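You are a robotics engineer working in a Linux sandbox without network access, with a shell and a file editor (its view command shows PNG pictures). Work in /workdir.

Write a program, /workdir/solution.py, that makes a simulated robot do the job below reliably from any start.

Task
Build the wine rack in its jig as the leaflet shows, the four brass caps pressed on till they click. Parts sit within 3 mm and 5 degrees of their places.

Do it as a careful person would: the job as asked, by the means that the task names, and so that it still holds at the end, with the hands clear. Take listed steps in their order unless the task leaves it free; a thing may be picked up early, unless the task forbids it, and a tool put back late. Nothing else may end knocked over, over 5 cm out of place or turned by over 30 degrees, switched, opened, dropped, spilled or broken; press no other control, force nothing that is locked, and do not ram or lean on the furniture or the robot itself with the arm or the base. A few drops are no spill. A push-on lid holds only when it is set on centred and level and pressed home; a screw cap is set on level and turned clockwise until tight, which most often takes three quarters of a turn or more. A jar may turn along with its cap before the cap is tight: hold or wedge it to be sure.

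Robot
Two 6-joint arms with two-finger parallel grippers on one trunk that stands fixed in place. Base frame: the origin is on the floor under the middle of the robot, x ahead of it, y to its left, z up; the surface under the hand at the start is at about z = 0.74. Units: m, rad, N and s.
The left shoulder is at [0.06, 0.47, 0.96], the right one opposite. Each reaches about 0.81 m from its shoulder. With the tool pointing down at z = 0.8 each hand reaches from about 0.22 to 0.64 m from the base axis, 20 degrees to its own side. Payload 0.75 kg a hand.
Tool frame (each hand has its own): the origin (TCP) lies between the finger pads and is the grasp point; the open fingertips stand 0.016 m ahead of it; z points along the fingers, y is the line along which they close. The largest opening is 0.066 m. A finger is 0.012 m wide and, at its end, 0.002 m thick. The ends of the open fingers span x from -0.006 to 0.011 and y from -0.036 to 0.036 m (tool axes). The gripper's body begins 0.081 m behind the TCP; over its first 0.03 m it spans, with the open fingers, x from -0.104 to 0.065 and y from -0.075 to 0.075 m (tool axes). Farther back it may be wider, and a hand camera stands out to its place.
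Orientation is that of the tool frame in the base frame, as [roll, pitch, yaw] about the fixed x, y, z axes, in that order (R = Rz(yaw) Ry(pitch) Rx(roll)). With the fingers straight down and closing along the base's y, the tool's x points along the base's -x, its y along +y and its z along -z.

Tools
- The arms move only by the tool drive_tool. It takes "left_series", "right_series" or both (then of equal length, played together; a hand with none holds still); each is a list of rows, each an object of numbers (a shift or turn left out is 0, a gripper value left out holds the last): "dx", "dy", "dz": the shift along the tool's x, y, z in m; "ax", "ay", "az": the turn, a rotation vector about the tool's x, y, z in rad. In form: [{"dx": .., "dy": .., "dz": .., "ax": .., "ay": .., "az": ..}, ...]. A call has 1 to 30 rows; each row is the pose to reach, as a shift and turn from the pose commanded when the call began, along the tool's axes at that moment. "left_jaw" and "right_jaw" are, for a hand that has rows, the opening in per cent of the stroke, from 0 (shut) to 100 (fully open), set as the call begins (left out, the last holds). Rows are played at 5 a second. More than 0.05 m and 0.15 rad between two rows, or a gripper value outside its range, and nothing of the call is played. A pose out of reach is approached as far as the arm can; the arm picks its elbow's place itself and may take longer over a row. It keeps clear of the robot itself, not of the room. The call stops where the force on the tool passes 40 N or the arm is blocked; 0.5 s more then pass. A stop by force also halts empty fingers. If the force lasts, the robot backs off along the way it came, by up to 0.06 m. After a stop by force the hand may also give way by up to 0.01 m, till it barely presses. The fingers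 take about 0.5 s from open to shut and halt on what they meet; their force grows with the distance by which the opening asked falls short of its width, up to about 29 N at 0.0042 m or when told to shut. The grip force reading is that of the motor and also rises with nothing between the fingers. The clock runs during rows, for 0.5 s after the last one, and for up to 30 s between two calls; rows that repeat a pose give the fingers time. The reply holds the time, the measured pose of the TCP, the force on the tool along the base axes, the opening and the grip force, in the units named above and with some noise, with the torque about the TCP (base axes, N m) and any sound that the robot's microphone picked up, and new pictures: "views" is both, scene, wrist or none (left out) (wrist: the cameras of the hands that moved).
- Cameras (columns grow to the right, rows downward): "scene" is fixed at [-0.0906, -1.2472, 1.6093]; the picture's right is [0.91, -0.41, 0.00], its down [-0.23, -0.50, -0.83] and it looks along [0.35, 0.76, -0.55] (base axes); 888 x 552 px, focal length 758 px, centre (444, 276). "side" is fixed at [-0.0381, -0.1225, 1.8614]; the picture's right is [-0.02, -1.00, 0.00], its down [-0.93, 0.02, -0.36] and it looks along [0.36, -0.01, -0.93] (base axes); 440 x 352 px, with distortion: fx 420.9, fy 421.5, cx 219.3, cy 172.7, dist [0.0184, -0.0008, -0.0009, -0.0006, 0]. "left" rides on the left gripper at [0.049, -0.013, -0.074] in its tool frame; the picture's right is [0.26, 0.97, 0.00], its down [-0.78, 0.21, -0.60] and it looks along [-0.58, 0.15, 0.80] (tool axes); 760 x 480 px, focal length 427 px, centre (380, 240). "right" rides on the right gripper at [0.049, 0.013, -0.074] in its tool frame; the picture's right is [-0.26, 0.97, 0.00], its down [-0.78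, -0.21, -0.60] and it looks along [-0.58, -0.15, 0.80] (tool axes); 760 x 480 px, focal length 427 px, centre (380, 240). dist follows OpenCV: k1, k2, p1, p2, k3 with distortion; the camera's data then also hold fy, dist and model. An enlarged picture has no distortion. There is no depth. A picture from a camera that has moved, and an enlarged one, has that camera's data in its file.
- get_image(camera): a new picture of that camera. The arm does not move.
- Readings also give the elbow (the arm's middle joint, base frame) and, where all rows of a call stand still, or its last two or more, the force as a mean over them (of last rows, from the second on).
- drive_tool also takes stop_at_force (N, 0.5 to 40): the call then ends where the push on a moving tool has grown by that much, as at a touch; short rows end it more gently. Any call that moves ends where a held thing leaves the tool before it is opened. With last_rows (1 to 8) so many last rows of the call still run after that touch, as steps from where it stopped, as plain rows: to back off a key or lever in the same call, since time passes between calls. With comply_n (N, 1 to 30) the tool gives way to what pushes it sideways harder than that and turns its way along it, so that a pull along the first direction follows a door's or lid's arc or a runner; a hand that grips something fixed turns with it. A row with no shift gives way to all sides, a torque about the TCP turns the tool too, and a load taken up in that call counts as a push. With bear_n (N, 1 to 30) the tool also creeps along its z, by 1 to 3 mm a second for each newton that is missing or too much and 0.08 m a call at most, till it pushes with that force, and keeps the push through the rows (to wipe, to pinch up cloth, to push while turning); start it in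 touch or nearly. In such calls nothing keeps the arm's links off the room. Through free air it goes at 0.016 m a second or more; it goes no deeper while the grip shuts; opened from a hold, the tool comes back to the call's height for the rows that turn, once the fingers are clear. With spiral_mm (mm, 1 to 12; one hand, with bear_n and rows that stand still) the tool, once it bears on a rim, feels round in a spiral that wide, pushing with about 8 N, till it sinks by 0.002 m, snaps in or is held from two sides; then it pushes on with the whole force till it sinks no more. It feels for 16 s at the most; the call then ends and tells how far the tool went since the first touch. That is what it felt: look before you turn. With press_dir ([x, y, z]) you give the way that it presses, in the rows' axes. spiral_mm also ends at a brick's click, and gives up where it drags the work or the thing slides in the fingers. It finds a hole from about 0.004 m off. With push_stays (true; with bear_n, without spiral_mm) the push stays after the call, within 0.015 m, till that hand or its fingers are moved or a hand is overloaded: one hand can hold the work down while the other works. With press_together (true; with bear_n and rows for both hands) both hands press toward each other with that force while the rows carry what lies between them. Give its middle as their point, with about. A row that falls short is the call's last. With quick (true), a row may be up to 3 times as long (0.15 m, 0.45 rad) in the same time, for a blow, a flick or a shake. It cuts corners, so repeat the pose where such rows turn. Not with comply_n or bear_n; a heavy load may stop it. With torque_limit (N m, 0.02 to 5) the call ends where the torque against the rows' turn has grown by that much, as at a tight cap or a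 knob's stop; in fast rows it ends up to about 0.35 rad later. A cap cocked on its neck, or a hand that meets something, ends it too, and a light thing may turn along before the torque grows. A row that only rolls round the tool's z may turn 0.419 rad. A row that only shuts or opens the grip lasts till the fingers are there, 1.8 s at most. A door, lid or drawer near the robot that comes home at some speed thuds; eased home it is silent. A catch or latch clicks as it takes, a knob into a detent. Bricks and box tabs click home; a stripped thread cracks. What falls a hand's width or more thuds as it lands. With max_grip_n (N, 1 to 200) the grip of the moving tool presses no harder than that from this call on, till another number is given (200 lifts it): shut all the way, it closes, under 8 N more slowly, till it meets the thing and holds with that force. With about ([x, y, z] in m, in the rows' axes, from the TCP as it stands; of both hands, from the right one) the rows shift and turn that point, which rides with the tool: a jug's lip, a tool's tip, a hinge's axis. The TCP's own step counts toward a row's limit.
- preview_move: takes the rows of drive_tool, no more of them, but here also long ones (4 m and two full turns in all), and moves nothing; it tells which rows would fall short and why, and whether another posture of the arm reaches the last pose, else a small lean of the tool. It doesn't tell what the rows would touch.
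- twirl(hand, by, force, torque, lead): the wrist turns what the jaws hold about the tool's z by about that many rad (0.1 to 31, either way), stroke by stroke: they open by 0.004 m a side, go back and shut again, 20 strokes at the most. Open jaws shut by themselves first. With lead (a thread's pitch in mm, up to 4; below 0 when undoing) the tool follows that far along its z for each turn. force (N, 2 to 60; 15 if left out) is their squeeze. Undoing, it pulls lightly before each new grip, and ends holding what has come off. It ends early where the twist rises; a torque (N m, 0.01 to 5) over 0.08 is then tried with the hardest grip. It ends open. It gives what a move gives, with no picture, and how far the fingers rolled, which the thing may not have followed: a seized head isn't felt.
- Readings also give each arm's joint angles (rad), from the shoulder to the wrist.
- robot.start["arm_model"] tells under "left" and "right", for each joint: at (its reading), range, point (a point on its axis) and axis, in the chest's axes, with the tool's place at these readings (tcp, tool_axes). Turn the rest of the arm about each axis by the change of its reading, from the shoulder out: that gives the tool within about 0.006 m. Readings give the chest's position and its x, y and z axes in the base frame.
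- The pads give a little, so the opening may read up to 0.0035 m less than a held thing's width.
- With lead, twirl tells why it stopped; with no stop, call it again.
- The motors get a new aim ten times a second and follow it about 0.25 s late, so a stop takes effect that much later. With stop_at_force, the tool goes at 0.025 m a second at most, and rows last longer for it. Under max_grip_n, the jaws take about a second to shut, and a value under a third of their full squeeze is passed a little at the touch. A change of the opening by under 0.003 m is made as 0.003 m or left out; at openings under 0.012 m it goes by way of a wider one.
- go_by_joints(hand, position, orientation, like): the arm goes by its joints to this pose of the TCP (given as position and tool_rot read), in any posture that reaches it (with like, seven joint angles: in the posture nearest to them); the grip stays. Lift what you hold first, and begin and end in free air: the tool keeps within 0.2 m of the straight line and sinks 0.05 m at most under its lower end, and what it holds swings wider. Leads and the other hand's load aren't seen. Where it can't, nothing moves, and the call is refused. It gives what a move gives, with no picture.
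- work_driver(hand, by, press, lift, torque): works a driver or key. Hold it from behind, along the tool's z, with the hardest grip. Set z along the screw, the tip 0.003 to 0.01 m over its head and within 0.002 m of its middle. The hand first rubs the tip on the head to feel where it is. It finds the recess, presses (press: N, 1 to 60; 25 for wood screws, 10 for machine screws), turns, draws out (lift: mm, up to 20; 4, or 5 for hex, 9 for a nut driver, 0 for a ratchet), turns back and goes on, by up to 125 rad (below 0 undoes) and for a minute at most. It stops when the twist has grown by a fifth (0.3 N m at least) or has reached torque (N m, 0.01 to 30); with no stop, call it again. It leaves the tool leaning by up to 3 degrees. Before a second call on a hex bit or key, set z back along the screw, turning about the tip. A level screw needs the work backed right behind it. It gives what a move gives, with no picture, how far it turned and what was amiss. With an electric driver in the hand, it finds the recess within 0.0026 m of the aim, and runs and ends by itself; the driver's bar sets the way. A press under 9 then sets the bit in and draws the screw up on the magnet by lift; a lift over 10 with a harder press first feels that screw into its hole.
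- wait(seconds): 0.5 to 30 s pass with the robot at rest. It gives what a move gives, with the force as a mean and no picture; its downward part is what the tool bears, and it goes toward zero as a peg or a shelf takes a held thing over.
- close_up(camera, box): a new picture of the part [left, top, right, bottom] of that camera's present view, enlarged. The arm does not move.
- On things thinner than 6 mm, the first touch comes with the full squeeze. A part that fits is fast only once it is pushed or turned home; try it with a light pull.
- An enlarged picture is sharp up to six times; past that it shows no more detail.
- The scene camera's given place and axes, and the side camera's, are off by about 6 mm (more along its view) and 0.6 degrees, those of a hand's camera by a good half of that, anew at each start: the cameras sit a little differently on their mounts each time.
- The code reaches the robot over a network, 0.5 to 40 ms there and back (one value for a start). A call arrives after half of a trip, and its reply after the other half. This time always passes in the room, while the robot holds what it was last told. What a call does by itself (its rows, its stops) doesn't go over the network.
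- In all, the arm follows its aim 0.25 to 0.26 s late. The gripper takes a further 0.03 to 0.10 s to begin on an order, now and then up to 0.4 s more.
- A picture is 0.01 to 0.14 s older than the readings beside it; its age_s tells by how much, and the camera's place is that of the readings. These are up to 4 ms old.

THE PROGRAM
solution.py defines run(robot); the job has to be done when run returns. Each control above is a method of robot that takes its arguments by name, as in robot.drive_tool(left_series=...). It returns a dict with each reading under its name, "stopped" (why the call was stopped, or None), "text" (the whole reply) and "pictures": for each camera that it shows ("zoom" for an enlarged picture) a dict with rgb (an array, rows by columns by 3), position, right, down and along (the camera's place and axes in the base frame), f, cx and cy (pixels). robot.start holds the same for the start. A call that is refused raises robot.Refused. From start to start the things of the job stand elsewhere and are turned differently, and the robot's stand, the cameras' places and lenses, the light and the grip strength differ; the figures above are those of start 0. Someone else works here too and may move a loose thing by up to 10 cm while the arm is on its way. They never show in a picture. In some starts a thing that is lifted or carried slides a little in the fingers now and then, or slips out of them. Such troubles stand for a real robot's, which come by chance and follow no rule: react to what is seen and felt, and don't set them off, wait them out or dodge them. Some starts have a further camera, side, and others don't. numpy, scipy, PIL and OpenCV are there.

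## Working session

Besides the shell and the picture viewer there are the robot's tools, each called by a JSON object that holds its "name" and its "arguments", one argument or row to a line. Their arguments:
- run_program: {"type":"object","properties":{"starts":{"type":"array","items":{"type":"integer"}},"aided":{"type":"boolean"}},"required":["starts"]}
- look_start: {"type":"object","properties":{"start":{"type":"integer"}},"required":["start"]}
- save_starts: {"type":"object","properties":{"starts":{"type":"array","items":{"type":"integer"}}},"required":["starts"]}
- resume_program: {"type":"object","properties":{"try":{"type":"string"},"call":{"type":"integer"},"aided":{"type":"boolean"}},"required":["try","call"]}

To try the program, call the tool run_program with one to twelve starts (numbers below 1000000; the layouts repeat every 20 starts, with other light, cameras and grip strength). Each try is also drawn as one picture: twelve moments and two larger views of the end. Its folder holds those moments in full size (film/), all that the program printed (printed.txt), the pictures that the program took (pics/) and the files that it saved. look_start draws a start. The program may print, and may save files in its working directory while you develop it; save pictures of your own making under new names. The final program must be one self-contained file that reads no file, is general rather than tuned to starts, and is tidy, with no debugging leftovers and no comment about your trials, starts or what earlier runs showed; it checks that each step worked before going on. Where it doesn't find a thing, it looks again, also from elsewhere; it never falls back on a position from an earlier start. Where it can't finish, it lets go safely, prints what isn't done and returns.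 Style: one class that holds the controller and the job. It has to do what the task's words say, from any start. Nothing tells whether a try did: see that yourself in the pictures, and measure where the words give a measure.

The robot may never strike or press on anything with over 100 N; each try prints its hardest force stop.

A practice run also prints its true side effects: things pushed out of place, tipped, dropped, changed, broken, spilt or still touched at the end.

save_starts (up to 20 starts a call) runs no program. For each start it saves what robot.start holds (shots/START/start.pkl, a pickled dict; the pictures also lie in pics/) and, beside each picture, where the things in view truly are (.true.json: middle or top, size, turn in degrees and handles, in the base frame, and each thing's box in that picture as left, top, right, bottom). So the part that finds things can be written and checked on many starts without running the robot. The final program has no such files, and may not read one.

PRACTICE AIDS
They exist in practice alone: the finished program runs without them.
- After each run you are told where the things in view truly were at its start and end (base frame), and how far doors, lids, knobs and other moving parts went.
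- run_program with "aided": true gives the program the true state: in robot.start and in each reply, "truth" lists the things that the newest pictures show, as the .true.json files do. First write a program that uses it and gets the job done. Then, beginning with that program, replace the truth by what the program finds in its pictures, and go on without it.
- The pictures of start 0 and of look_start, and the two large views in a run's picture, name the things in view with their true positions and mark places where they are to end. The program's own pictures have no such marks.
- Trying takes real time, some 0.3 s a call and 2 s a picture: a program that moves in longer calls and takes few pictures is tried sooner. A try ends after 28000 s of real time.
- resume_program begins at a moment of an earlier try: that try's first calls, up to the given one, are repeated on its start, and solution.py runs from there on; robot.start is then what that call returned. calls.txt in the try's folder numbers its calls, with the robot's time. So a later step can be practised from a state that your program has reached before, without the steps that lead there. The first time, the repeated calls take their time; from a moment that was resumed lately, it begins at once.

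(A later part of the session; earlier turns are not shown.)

```bash
cd /workdir/dev/src; cat a_geometry.py b_shapes.py c_vision.py
```

```text
"""Builds the wine rack in its jig.

Every part has a solid model. Pictures are matched against the edges of these models, which gives the
poses of the parts and of the hands, and so teaches the program how far each arm is from where it reads.
One hand carries a part while the other hand's camera watches it go into its seat.

Poses are 4 x 4 matrices. The world's origin is the middle of the top of the jig's board, x away from
the robot and z up.
"""
from dataclasses import make_dataclass
from types import SimpleNamespace as Record

import cv2
import numpy as np
from scipy.linalg import block_diag
from scipy.optimize import linear_sum_assignment
from scipy.spatial import ConvexHull
from scipy.spatial.transform import Rotation

MM, DEG = 1e-3, np.pi / 180


# ---------------------------------------------------------------- poses

# A pose within its parent, with the covariance of a small step from it and, for a body, its shape.
Frame = make_dataclass('Frame', ['pose', ('cov', object, None), ('shape', object, None),
                                 ('parent', object, None), ('kind', str, '')], eq=False, repr=False)


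def unit(v):
    v = np.asarray(v, float)
    return v / np.maximum(np.linalg.norm(v, axis=-1, keepdims=True), 1e-12)


def shift(x=0., y=0., z=0.):
    T = np.eye(4)
    T[:3, 3] = x, y, z
    return T


def turn(axis, angle):
    """The pose, or poses, turned about one of the three axes."""
    T = np.tile(np.eye(4), np.shape(angle) + (1, 1))
    i, j = (axis + 1) % 3, (axis + 2) % 3
    T[..., i, i] = T[..., j, j] = np.cos(angle)
    T[..., j, i], T[..., i, j] = np.sin(angle), -np.sin(angle)
    return T


def pose_of(position, R):
    T = shift(*position)
    T[:3, :3] = R
    return T


def inverse(T):
    return np.linalg.inv(T)


def carry(T, points):
    """Points given in the frame T, or in each of several such frames, in the frame above."""
    points = np.asarray(points, float)
    place = T[..., :3, 3] if points.ndim == 1 else T[..., None, :3, 3]
    return points @ np.swapaxes(T[..., :3, :3], -1, -2) + place


def step_pose(step):
    return pose_of(step[:3], Rotation.from_rotvec(step[3:]).as_matrix())


def pose_step(T):
    return np.r_[T[:3, 3], Rotation.from_matrix(T[:3, :3]).as_rotvec()]


def spread(mm, degrees):
    """Covariance of a pose from the deviations of its shifts and turns."""
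    return np.diag(np.r_[np.ones(3) * mm * MM, np.ones(3) * degrees * DEG] ** 2)


def lying(T, mm, degrees):
    """Covariance of a pose that is free on the table's plane only."""
    axes = np.kron(np.eye(2), T[:3, :3])
    return axes.T @ spread((mm, mm, .1), (.05, .05, degrees)) @ axes


def world(frame):
    return frame.pose if frame.parent is None else world(frame.parent) @ frame.pose


def chain(frame):
    return [] if frame is None else [frame] + chain(frame.parent)


# ---------------------------------------------------------------- solid models (sizes in mm)

TABLE, PLY, OAK, DARK, STOP, BRASS, ROBOT, BEECH, CARD = range(9)
PITCH, BAR_LENGTH, BAR_WIDTH, BAR_HEIGHT, NOTCH = 104, 252, 19.8, 18, 20.8
POST_RADIUS, POST_LENGTH, TENON_RADIUS, LOWER_TENON, UPPER_TENON = 9.95, 105, 4, 17, 26
CAP_RADIUS, CAP_HEIGHT = 11, 13
BOARD, HOLDER, HOLDER_HOLES = (270, 280, 8), (36, 200, 22), (-75, -25, 25, 75)
TABLE_Z = -BOARD[2] * MM


def box(lo, hi):
    return np.array([[x, y, z] for x in (lo[0], hi[0]) for y in (lo[1], hi[1]) for z in (lo[2], hi[2])], float)


def skin(corners, gap):
    """Points about gap apart over the faces of a six-sided block whose corners are ordered as by box."""
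    corners = np.reshape(corners, (2, 2, 2, 3))
    lengths = [np.linalg.norm(np.diff(corners, axis=k), axis=-1).max() for k in range(3)]
    shares = [np.linspace(0, 1, int(length / gap) + 2) for length in lengths]
    points = np.einsum('ai,bj,ck,ijkn->abcn', *[np.c_[1 - s, s] for s in shares], corners)
    outside = np.ones(points.shape[:3], bool)
    outside[1:-1, 1:-1, 1:-1] = False
    return points[outside]


def oblong(x, y, hx, hy, z):
    return np.array([[x - hx, y - hy, z], [x + hx, y - hy, z], [x + hx, y + hy, z], [x - hx, y + hy, z]], float)


def ring(radius, z, x=0, y=0, n=24):
    angle = np.arange(n) * 2 * np.pi / n
    return np.c_[x + radius * np.cos(angle), y + radius * np.sin(angle), np.full(n, z)]


def planes_of(points):
    planes = ConvexHull(points).equations
    return planes[np.unique(planes.round(6), axis=0, return_index=True)[1]]


def block_edges(loops):
    """Edges of a convex block given as loops from the bottom up; each is two ends and its faces' normals."""
    stack = [(loops[0] + loops[0].mean(0)) / 2, *loops, (loops[-1] + loops[-1].mean(0)) / 2]
    edges = []
    for below, loop, above in zip(stack, stack[1:], stack[2:]):
        onward = np.roll(loop, -1, 0)
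        lower, upper = unit(np.cross(onward - loop, loop - below)), unit(np.cross(onward - loop, above - loop))
        edges.append(np.stack([loop, onward, lower, upper], 1))
        if len(loop) == 4 and above is not stack[-1]:
            edges.append(np.stack([loop, above, upper, np.roll(upper, 1, 0)], 1))
    return edges


def hole_edges(radius, z, x, y, up):
    rim = ring(radius, z, x, y)
    onward = np.roll(rim, -1, 0)
    return np.stack([rim, onward, np.tile([0., 0, up], (len(rim), 1)), unit([x, y, z] - (rim + onward) / 2)], 1)


def make_shape(pieces, edges=(), cones=(), marks=((0, 0, 0),), notches=()):
    """A shape in metres from convex pieces (material, corners), sharp edges and round walls (r, z, r, z).

    Its marks are the points at which it meets other parts.
    """
    pieces = [(material, corners * MM) for material, corners in pieces]
    edges = np.concatenate([np.zeros((0, 4, 3)), *edges]) * [[MM], [MM], [1], [1]]
    run = edges[:, 1] - edges[:, 0]
    count = np.maximum(np.round(np.linalg.norm(run, axis=1) / MM), 1).astype(int)
    edge = np.repeat(np.arange(len(edges)), count)
    share = (np.arange(len(edge)) - (np.cumsum(count) - count)[edge] + .5) / count[edge]
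    corners = np.concatenate([corners for _, corners in pieces])
    lo, hi = corners.min(0), corners.max(0)
    return Record(pieces=[(material, planes_of(corners)) for material, corners in pieces], material=pieces[0][0],
                  boxes=[(corners.min(0), corners.max(0)) for _, corners in pieces],
                  lo=lo, hi=hi, bounds=planes_of(box(lo, hi)), edges=edges, edge=edge,
                  points=edges[edge, 0] + share[:, None] * run[edge], along=unit(run[edge]),
                  filling=skin(box(lo + (hi - lo) / 8, hi - (hi - lo) / 8), min(hi - lo) / 3 + 2 * MM),
                  cones=np.array(cones) * MM, marks=np.array(marks) * MM, notches=notches)


def blocks_shape(*blocks):
    return make_shape([(ROBOT, box(lo, hi)) for lo, hi in blocks])


def jig_shape():
    loops = [oblong(0, 0, BOARD[0] / 2, BOARD[1] / 2, z) for z in (-BOARD[2], 0)]
    pieces, edges = [(PLY, np.concatenate(loops))], block_edges(loops)
    for sx, sy in ((1, 1), (1, -1), (-1, 1), (-1, -1)):
        edges.append(hole_edges(3.5, 0, sx * 52, sy * 52, 1))
        for x, y, hx, hy in ((PITCH - 15.25, 76, 4.7, 10), (PITCH + 15.25, 76, 4.7, 10), (PITCH, 133, 12, 6.4)):
            loops = [oblong(sx * x, sy * y, hx - cut, hy - cut, z) for cut, z in ((0, 0), (0, 4), (2, 6))]
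            pieces.append((STOP, np.concatenate(loops)))
            edges += block_edges(loops)
    return make_shape(pieces, edges)


def holder_shape():
    loops = [oblong(0, 0, HOLDER[0] / 2, HOLDER[1] / 2, z) for z in (-HOLDER[2], 0)]
    return make_shape([(PLY, np.concatenate(loops))], block_edges(loops))


def bar_shape(material, notches, holes):
    """A bar along x about its middle; notches are 1 for up and -1 for down."""
    end, side, top, half, bevel = BAR_LENGTH / 2, BAR_WIDTH / 2, BAR_HEIGHT / 2, NOTCH / 2, 1
    places = (-PITCH, 0, PITCH)
    profile = []
    for up in (-1, 1):
        wall = ((half + bevel, top), (half, top - bevel), (half, 0))
        cuts = [(x + s * u, up * z) for x, notch in zip(places, notches) if notch == up
                for s in (-1, 1) for u, z in wall[::-s]]
        profile += [(-end, up * top), *cuts, (end, up * top)][::-up]
    near, far = [np.array([[x, y, z] for x, z in profile], float) for y in (-side, side)]
    run = unit(np.roll(near, -1, 0) - near)
    face = np.c_[run[:, 2], run[:, 1], -run[:, 0]]
    edges = [np.stack([p, np.roll(p, -1, 0), face, np.tile([0., y, 0], (len(p), 1))], 1)
             for p, y in ((near, -1), (far, 1))]
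    edges.append(np.stack([near, far, face, np.roll(face, 1, 0)], 1))
    if holes:
        edges += [hole_edges(4.55, 0 if notches[0] == up else up * top, x, 0, up)
                  for x in (-PITCH, PITCH) for up in (-1, 1)]
    limits = [-end, *[x + s * half for x in places for s in (-1, 1)], end]
    pieces = [(material, box((a, -side, -top), (b, side, top))) for a, b in zip(limits[::2], limits[1::2])]
    pieces += [(material, box((x - half, -side, -notch * top), (x + half, side, 0)))
               for x, notch in zip(places, notches)]
    return make_shape(pieces, edges, marks=[(x, 0, 0) for x in places], notches=notches)


def turned_shape(sections, marks):
    pieces, edges, cones = [], [], []
    for material, profile in sections:
        pieces.append((material, np.concatenate([ring(r, z, n=16) for r, z in profile])))
        edges += block_edges([ring(r, z) for r, z in profile])
        cones += [a + b for a, b in zip(profile, profile[1:])]
    return make_shape(pieces, edges, cones, marks)


def post_shape():
    """A post along z about its lower shoulder."""
    R, r, low, high = POST_RADIUS, TENON_RADIUS, -LOWER_TENON, POST_LENGTH + UPPER_TENON
    return turned_shape([(OAK, [(R - 1, 0), (R, 1), (R, POST_LENGTH - 1), (R - 1, POST_LENGTH)]),
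                         (BEECH, [(r - 1.2, low), (r, low + 1.2), (r, 0)]),
                         (BEECH, [(r, POST_LENGTH), (r, high - 1.2), (r - 1.2, high)])],
                        [(0, 0, -10), (0, 0, high - 10)])


def cap_shape():
    """A cap along z about the middle of its open end."""
    profile = [(CAP_RADIUS, 0), (CAP_RADIUS, CAP_HEIGHT - 2.5), (CAP_RADIUS - 1.5, CAP_HEIGHT)]
    return turned_shape([(BRASS, profile)], [(0, 0, 0)])


def finger_shape(side):
    """A finger in the tool's axes, its pad on the plane y = 0."""
    loops = [oblong(x, side * thick / 2, half, thick / 2, z)
             for x, half, thick, z in ((6.3, 15.1, 17.9, -34), (4.75, 5.05, 1.3, 16))]
    knuckle = [[x, side * y, z] for y in (0, 26)
               for x, z in ((21, -36), (29, -47), (31.5, -55), (29, -62), (20, -70), (-22, -70), (-22, -60), (-9, -36))]
    return make_shape([(ROBOT, np.concatenate(loops)), (ROBOT, np.array(knuckle))], block_edges(loops)[1:])


SHAPES = dict(jig=jig_shape(), holder=holder_shape(), post=post_shape(), cap=cap_shape(),
              rail=bar_shape(OAK, (1, 1, 1), True), cross=bar_shape(OAK, (-1, 1, -1), True),
              middle=bar_shape(DARK, (-1, 1, -1), False), key=bar_shape(DARK, (-1, -1, -1), False))
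BARS = ('rail', 'cross', 'middle', 'key')
PALM = (((-27, -75, -110), (27, 75, -79)), ((-30, -30, -200), (30, 30, -110)),
        ((-106, -24, -138), (-30, 24, -78)), ((27, -26, -98), (65, 26, -66)))


def body(kind, pose, cov=None, parent=None):
    return Frame(pose, cov, SHAPES[kind], parent, kind)


def box_distance(points, lo, hi):
    x, y, z = [np.abs(points[..., k] - (lo[k] + hi[k]) / 2) - (hi[k] - lo[k]) / 2 for k in range(3)]
    outside = np.sqrt(np.maximum(x, 0) ** 2 + np.maximum(y, 0) ** 2 + np.maximum(z, 0) ** 2)
    return outside + np.minimum(np.maximum(np.maximum(x, y), z), 0)


def clearance(points, radii, obstacles, enough=.02):
    """For each set of balls, the least distance from them to the obstacles, up to enough."""
    least = np.full(len(points), enough)
    for first in range(0, len(radii), 64):
        group, reach = points[:, first:first + 64], radii[first:first + 64]
        middle = group.mean(1)
        size = (np.linalg.norm(group - middle[:, None], axis=2) + reach).max(1)
        for obstacle in obstacles:
            back, shape = inverse(world(obstacle)), obstacle.shape
            near = np.flatnonzero((box_distance(carry(back, middle), shape.lo, shape.hi) < size + least) & (least > -.01))
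            if len(near):
                local = carry(back, group[near])
                i, j = np.nonzero(box_distance(local, shape.lo, shape.hi) < reach + least[near, None])
                distance = np.min([box_distance(local[i, j], *limits) for limits in shape.boxes], 0) - reach[j]
                np.minimum.at(least, near[i], distance)
    return least


# ---------------------------------------------------------------- matching models to pictures

# Each material's tone against the table's: mean, deviation and correlations of brightness, red and blue.
COLOURS = {TABLE: ((-.09, 0, .01), (.25, .032, .047), (0, 0, -.35)),
           PLY: ((.46, .32, -.22), (.18, .027, .05), (-.35, .25, -.65)),
           OAK: ((0, .4, -.1), (.32, .04, .07), (-.08, .6, -.45)),
           DARK: ((-.64, .3, .09), (.32, .06, .09), (0, .7, -.13)),
           STOP: ((-.11, .76, -.33), (.28, .08, .14), (-.4, .6, -.7)),
           BRASS: ((-.2, .33, -.63), (.42, .07, .17), (.2, .6, -.1)),
           ROBOT: ((-.66, .14, .22), (.35, .06, .09), (-.4, .35, -.7)),
           BEECH: ((.55, .33, -.13), (.25, .04, .06), (-.4, .3, -.6)),
           CARD: ((.6, .15, .2), (.3, .05, .08), (0, 0, -.4))}
TONE_LO, TONE_HI, TONE_STEPS = np.array([-1.8, -.4, -1.3]), np.array([1.6, 1.2, .7]), 64


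def colour_table():
    grid = np.stack(np.meshgrid(*np.linspace(TONE_LO, TONE_HI, TONE_STEPS).T, indexing='ij'), -1)
    likelihoods = []
    for mean, deviation, (a, b, c) in COLOURS.values():
        cov = np.outer(deviation, deviation) * [[1, a, b], [a, 1, c], [b, c, 1]]
        distance = ((grid - mean) @ np.linalg.inv(cov) * (grid - mean)).sum(-1)
        likelihoods.append((1 + distance / 6) ** -4.5 / np.sqrt(np.linalg.det(cov)))
    likelihoods = np.stack(likelihoods, -1)
    return (likelihoods / (likelihoods.sum(-1, keepdims=True) + 2)).astype(np.float32)


COLOUR_TABLE = colour_table()


def tone(rgb):
    c = np.log(rgb + 8)
    return np.stack([c.mean(-1), c[..., 0] - c[..., 1], c[..., 2] - c[..., 1]], -1)


def materials(rgb, tint):
    """The probability of each material for each colour."""
    k = np.round((tone(rgb) - tint - TONE_LO) / (TONE_HI - TONE_LO) * (TONE_STEPS - 1))
    k = np.clip(k, 0, TONE_STEPS - 1).astype(int)
    return COLOUR_TABLE[k[..., 0], k[..., 1], k[..., 2]]


def table_tone(rgb):
    """The tone of the green table, which tells a camera's brightness and colour cast."""
    tones = tone(cv2.resize(rgb, None, fx=.2, fy=.2, interpolation=cv2.INTER_AREA)).reshape(-1, 3)
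    tones = tones[tones[:, 0] > min(3.7, np.median(tones[:, 0]))]
    green = -tones[:, 1] - .4 * tones[:, 2]
    tint = np.median(tones[green > np.percentile(green, 96)], 0)
    for _ in range(4):
        tint = np.median(tones[np.linalg.norm((tones - tint) / [.6, .07, .12], axis=1) < 1], 0)
< truncated lines 338-343 >
...tion.from_matrix(axes).as_matrix())


def lens_of(picture, camera):
    return Record(camera=camera, f=picture['f'], centre=np.array([picture['cx'], picture['cy']]) - .5,
                  size=np.array(picture['rgb'].shape[1::-1]))


def project(view, points):
    """Pixels and depths of points in the world."""
    p = carry(inverse(world(view.camera)), points)
    return p[..., :2] / np.maximum(p[..., 2:], 1e-4) * view.f + view.centre, p[..., 2]


def enter(planes, origin, directions):
    """How far along each ray it enters a convex solid."""
    rate = planes[:, :3] @ directions.T
    with np.errstate(divide='ignore', invalid='ignore'):
        t = -(planes[:, :3] @ origin + planes[:, 3])[:, None] / rate
    first, last = np.where(rate < 0, t, -np.inf).max(0), np.where(rate >= 0, t, np.inf).min(0)
    return np.where((first < last) & (first > 0), first, np.inf)


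def cast(view, pixels, scenery):
    """Depth, material and index in the scenery of what each pixel should show."""
    C = world(view.camera)
    directions = np.c_[(pixels - view.centre) / view.f, np.ones(len(pixels))] @ C[:3, :3].T
    depth, material, owner = np.full(len(pixels), np.inf), np.full(len(pixels), TABLE), np.full(len(pixels), -1)
    for k, thing in enumerate(scenery + view.blinds):
        back, shape = inverse(world(thing)), thing.shape
        origin, local = carry(back, C[:3, 3]), directions @ back[:3, :3].T
        within = box_distance(origin, shape.lo, shape.hi) <= 0
        near = np.flatnonzero(within | (enter(shape.bounds, origin, local) < depth))
        for stuff, planes in shape.pieces if len(near) else ():
            t = enter(planes, origin, local[near])
            hit = t < depth[near]
            depth[near[hit]], material[near[hit]], owner[near[hit]] = t[hit], stuff, k
    return depth, material, owner


def outline(view, thing, gap):
    """Points about gap pixels apart on the edges that face the camera: place, pixel, depth and direction."""
    shape, T = thing.shape, world(thing)
    eye = carry(inverse(T), world(view.camera)[:3, 3])
    faces = (unit(eye - shape.edges[:, :1]) * shape.edges[:, 2:]).sum(-1)
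    sharp = (shape.edges[:, 2] * shape.edges[:, 3]).sum(1) < .73
    facing = ((faces.max(1) > .02) & (sharp | (faces.min(1) < .02)))[shape.edge]
    points, along = shape.points[facing], shape.along[facing]
    for r0, z0, r1, z1 in shape.cones:
        cosine = (r0 + (r1 - r0) / (z1 - z0) * (eye[2] - z0)) / np.hypot(*eye[:2])
        for side in (-1, 1) if abs(cosine) < 1 else ():
            angle = np.arctan2(eye[1], eye[0]) + side * np.arccos(cosine)
            low, high = [np.array([r * np.cos(angle), r * np.sin(angle), z]) for r, z in ((r0, z0), (r1, z1))]
            line = np.linspace(low, high, int((z1 - z0) / MM) + 2)[1:-1]
            points, along = np.r_[points, line], np.r_[along, np.tile(unit(high - low), (len(line), 1))]
    pixel, depth = project(view, carry(T, points))
    run = project(view, carry(T, points + along * MM))[0] - pixel
    use = np.flatnonzero((depth > .02) & (pixel > 3).all(1) & (pixel < view.size - 4).all(1))
    use = use[np.diff(np.cumsum(np.linalg.norm(run[use], axis=1)) // gap, prepend=-1) > 0]
    return points[use], pixel[use], depth[use], unit(run[use])


def samples(view, things, scenery, gap=7):
    """The things' edge points that should show, with their normal in the picture and the materials beside them."""
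    found = [outline(view, thing, gap) for thing in things]
    point, pixel, depth, run = [np.concatenate(column) for column in zip(*found)]
    thing = np.repeat(np.arange(len(things)), [len(row[0]) for row in found])
    normal = np.c_[-run[:, 1], run[:, 0]]
    hit, material, owner = [a.reshape(3, -1) for a in
                            cast(view, np.r_[pixel, pixel - 2 * normal, pixel + 2 * normal], scenery)]
    own = owner[1:] == np.array([(scenery + view.blinds).index(each) for each in things])[thing]
    use = (hit[0] > depth - 1.1 * MM) & (own | (hit[1:] > depth - 3 * MM - 12 * depth / view.f)).all(0)
    return Record(point=point[use], pixel=pixel[use], normal=normal[use], thing=thing[use],
                  sides=material[1:, use].T)


def jacobian(view, seen, things, free):
    """How each sample's pixel moves with steps of the free frames: samples x 2 x parameters."""
    C, riding = world(view.camera), chain(view.camera)
    J = np.zeros((len(seen.point), 2, 6 * len(free)))
    for k in np.unique(seen.thing):
        use, carrying = seen.thing == k, chain(things[k])
        places = carry(world(things[k]), seen.point[use])
        p = carry(inverse(C), places)
        lens = view.f / p[:, 2, None, None] * (C[:3, :2].T - (p[:, :2] / p[:, 2:])[:, :, None] * C[:3, 2])
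        for i, frame in enumerate(free):
            sign = (frame in carrying) - (frame in riding)
            if sign:
                T = world(frame)
                local = sign * lens @ T[:3, :3]
                J[use, :, 6 * i:6 * i + 6] = np.dstack([local, np.cross(carry(inverse(T), places)[:, None], local)])
    return J


def find_edges(view, seen, reach):
    """The three likeliest edges of the picture along each sample's normal: offsets, scores and contrasts."""
    at = seen.pixel[:, None] + np.arange(-reach - 3, reach + 4)[:, None] * seen.normal[:, None]
    run = seen.normal[:, None, ::-1] * [1, -1]
    profile = np.mean([cv2.remap(view.rgb, (at + k * run).astype(np.float32), None, cv2.INTER_LINEAR,
                                 borderMode=cv2.BORDER_REPLICATE) for k in range(-2, 3)], 0)
    tones, rows, n = tone(profile), np.arange(len(profile)), 2 * reach + 1
    strength = np.linalg.norm((tones[:, 3:-1] - tones[:, 1:-3]) * [1, 2, 1], axis=2)
    peak = (strength[:, 1:-1] >= strength[:, :-2]) & (strength[:, 1:-1] > strength[:, 2:])
    chance = materials((profile[:, 1:] + profile[:, :-1]) / 2, view.tint)
    a, b = chance[rows, :, seen.sides[:, 0]], chance[rows, :, seen.sides[:, 1]]
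    suits = np.where(seen.sides[:, :1] == seen.sides[:, 1:], .5 * np.minimum(a[:, :n], a[:, 5:]),
                     .9 * np.clip(a[:, :n] - a[:, 5:] + b[:, 5:] - b[:, :n], 0, 1))
    contrast = peak * np.clip((strength[:, 1:-1] - .03) / .15, 0, 1)
    score = contrast * (.1 + suits)
    best, rows = np.argsort(-score, 1)[:, :3], rows[:, None]
    slope = ((profile[:, 3:-1] - profile[:, 1:-3]) ** 2).sum(2)
    before, on, after = [slope[rows, best + k] for k in range(3)]
    return best - reach + 1.3 * (after - before) / (before + on + after + 1e-6), score[rows, best], contrast[rows, best]


def search(view, things, scenery, free, rng, count=1500):
    """Moves the free frames to where the things' outlines best part the picture's materials."""
    seen = samples(view, things, scenery, 9)
    use = rng.permutation(np.flatnonzero(seen.sides[:, 0] != seen.sides[:, 1]))[:350]
    if len(use) < 10:
        return
    root = np.linalg.cholesky(block_diag(*[frame.cov for frame in free]))
    J = (jacobian(view, seen, things, free)[use] @ root).reshape(-1, len(root)).astype(np.float32)
    metric = J.T @ J / len(use)
    steps = rng.normal(size=(count, len(root)))
    for scale in np.geomspace(max(np.sqrt(np.trace(metric)) / 4, 3), 2.5, 5):
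        chance = np.pad(cv2.GaussianBlur(view.chance, (0, 0), scale / 3), ((1, 1), (1, 1), (0, 0)))
        height, width, depth = chance.shape
        at = (seen.pixel[use] + (steps.astype(np.float32) @ J.T).reshape(len(steps), -1, 2)) / 2 + 1.25
        score = -.004 * (steps ** 2).sum(1)
        for side in (-1, 1):
            cell = np.clip(at + side * scale / 2 * seen.normal[use], 0, [width - 1, height - 1]).astype(int)
            k = (cell[..., 1] * width + cell[..., 0]) * depth
            score += side * (chance.take(k + seen.sides[use, 1]) - chance.take(k + seen.sides[use, 0])).mean(1) / 2
        order = np.argsort(-score)
        jitter = np.linalg.cholesky(np.linalg.inv(metric / (.45 * scale) ** 2 + 3 * np.eye(len(root))))
        parents = order[(rng.random(count // 2) ** 2 * count / 25).astype(int)]
        steps = np.r_[steps[order[:1]], steps[parents] + rng.normal(size=(count // 2, len(root))) @ jitter.T]
    for frame, step in zip(free, (root @ steps[0]).reshape(-1, 6)):
        frame.pose = frame.pose @ step_pose(step)


def fit(views, things, scenery, free, prior=None, reaches=(8, 4, 3)):
    """Moves the free frames till the things' edges lie on the pictures' edges.

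    Gives the frames' covariances and, by view and thing, how many edge points should show, how many do,
    and how many lie on a crisp edge of whatever colours.
    """
    prior = [frame.pose for frame in free] if prior is None else prior
    known = information = block_diag(*[np.linalg.inv(frame.cov) for frame in free])
    due = found = crisp = np.zeros((len(views), len(things)))
    for reach in reaches:
        rows = []
        for k, view in enumerate(views):
            seen = samples(view, things, scenery)
            if len(seen.point):
                rows.append((np.einsum('ij,ijk->ik', seen.normal, jacobian(view, seen, things, free)),
                             *find_edges(view, seen, reach), seen.thing + k * len(things)))
        if not rows:
            break
        J, offset, score, contrast, tally = [np.concatenate(column) for column in zip(*rows)]
        moved = np.concatenate([pose_step(inverse(pose) @ frame.pose) for pose, frame in zip(prior, free)])
        step = np.zeros(len(moved))
        for width in np.geomspace(.7 * reach, max(.8, reach / 5), 8):
            weight = score * np.exp(-.5 * ((offset - (J @ step)[:, None]) / width) ** 2)
            weight /= weight.sum(1, keepdims=True) + .2
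            variance = max(width, 1.3) ** 2
            information = (J.T * weight.sum(1) / variance) @ J + known
            step = np.linalg.solve(information, J.T @ (weight * offset).sum(1) / variance - known @ moved)
        for frame, own in zip(free, step.reshape(-1, 6)):
            frame.pose = frame.pose @ step_pose(own)
        hits = (contrast * (np.abs(offset - (J @ step)[:, None]) < 1.3)).max(1)
        due, found, crisp = [np.bincount(tally, w, due.size).reshape(due.shape) for w in (None, weight.sum(1), hits)]
    cov = np.linalg.inv(information)
    return Record(due=due, found=found, crisp=crisp, support=found.sum() / max(due.sum(), 1),
                  cov={frame: cov[6 * i:6 * i + 6, 6 * i:6 * i + 6] for i, frame in enumerate(free)})


def pixel_grid(view, gap):
    x, y = np.meshgrid(*[np.arange(n // gap) * gap + (gap - 1) / 2 for n in view.size])
    return np.c_[x.ravel(), y.ravel()], x.shape


def colours_at(views, thing, scenery):
    """For points of a thing that should show in the views, the probability that they have its colour."""
    chances = [np.zeros(1)]
    for view in views:
        pixel, depth = project(view, carry(world(thing), thing.shape.filling))
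        pixel = pixel[(depth > .02) & (pixel > 0).all(1) & (pixel < view.size - 2).all(1)]
        _, material, owner = cast(view, pixel, scenery)
        shows = owner == scenery.index(thing)
        column, row = (pixel[shows] / 2).astype(int).T
        chances.append(view.chance[row, column, material[shows]])
    return np.concatenate(chances)


def filled(views, thing, scenery):
    return colours_at(views, thing, scenery).mean()


def notches_agree(views, bar, scenery):
    """Whether a bar's upper face is unevenly lit where it should be notched and even elsewhere, from -1 to 1."""
    T, total = world(bar), 0
    up = np.round(T[2, :3])
    along, across = np.meshgrid(np.arange(-17, 18) * MM, np.array([-7, -6, 6, 7]) * MM)
    patch = along[..., None] * [1, 0, 0] + across[..., None] * np.cross(up, [1, 0, 0]) + up * bar.shape.hi
    for mark, notch in zip(bar.shape.marks, bar.shape.notches):
        votes = []
        for view in views:
            pixel, depth = project(view, carry(T, mark + patch))
            if (depth > .02).all() and (pixel > 0).all() and (pixel < view.size - 1).all():
                if (cast(view, pixel[:, ::4].reshape(-1, 2), scenery)[0] > depth[:, ::4].ravel() - 3 * MM).all():
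                    light = tone(cv2.remap(view.rgb, pixel.astype(np.float32), None, cv2.INTER_LINEAR))[..., 0].mean(0)
                    light -= np.linspace(light[:3].mean(), light[-3:].mean(), len(light))
                    votes.append(np.clip(np.log(light.std() / .07 + 1e-6), -1, 1))
        total += (1 if up[2] * notch >= 0 else -1) * sum(votes) / (len(votes) + .3) / 3
    return total


MAP_CELL = 4 * MM
MAP_GRID = np.stack(np.meshgrid(np.arange(-.4, .44, MAP_CELL), np.arange(-.7, .7, MAP_CELL), indexing='ij'), -1)


def table_map(views, scenery, z):
    """The materials as seen from above at height z, leaving out what the scenery explains or hides."""
    points = np.dstack([MAP_GRID, np.full(MAP_GRID.shape[:2], z)])
    total, weights = 0, 1e-6
    for view in views:
        pixels, size = pixel_grid(view, 4)
        free = (cast(view, pixels, scenery)[2] < 0).reshape(size).astype(np.float32)
        pixel, depth = project(view, points)
        at = (pixel + .5).astype(np.float32)
        sight = points - world(view.camera)[:3, 3]
        weight = cv2.remap(cv2.erode(free, None), at / 4 - .5, None, cv2.INTER_NEAREST) * (depth > .02)
        weight = (weight * sight[..., 2] ** 6 / (sight ** 2).sum(-1) ** 4).astype(np.float32)[..., None]
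        total, weights = total + weight * cv2.remap(view.chance, at / 2 - .5, None, cv2.INTER_LINEAR), weights + weight
    return total / weights


def oblongs(inside, around, length, width, yaws, count):
    """The likeliest places in a map for an oblong of one material amid another: scores and poses, best first."""
    n = int(np.hypot(length, width) / 2 * MM / MAP_CELL) + 4
    offsets = np.mgrid[-n:n + 1, -n:n + 1].transpose(1, 2, 0) * MAP_CELL / MM
    best, best_yaw, cores = np.zeros(inside.shape), np.zeros(inside.shape, int), []
    for k, yaw in enumerate(yaws):
        beyond = (np.abs(offsets @ turn(2, yaw)[:2, :2]) - [length / 2, width / 2]).max(-1)
        core, rim = beyond < -1, (beyond > 2) & (beyond < 11)
        within, without = [cv2.filter2D(chance, -1, np.float32(mask / mask.sum()), borderType=cv2.BORDER_CONSTANT)
                           for chance, mask in ((inside, core), (around, rim))]
        score = within * (.3 + .7 * without)
        best_yaw[score > best], best = k, np.maximum(best, score)
        cores.append(np.argwhere(core) - n)
    peaks = np.argwhere((best == cv2.dilate(best, np.ones((5, 5)))) & (best > .1))
    found, taken = [], np.zeros(inside.shape, bool)
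    for i, j in peaks[np.argsort(-best[tuple(peaks.T)])][:20 * count]:
        cells = tuple(np.clip(cores[best_yaw[i, j]] + [i, j], 0, np.array(inside.shape) - 1).T)
        if taken[cells].mean() < .15:
            taken[cells] = True
            found.append((best[i, j], shift(*MAP_GRID[i, j]) @ turn(2, yaws[best_yaw[i, j]])))
    return found[:count]
```

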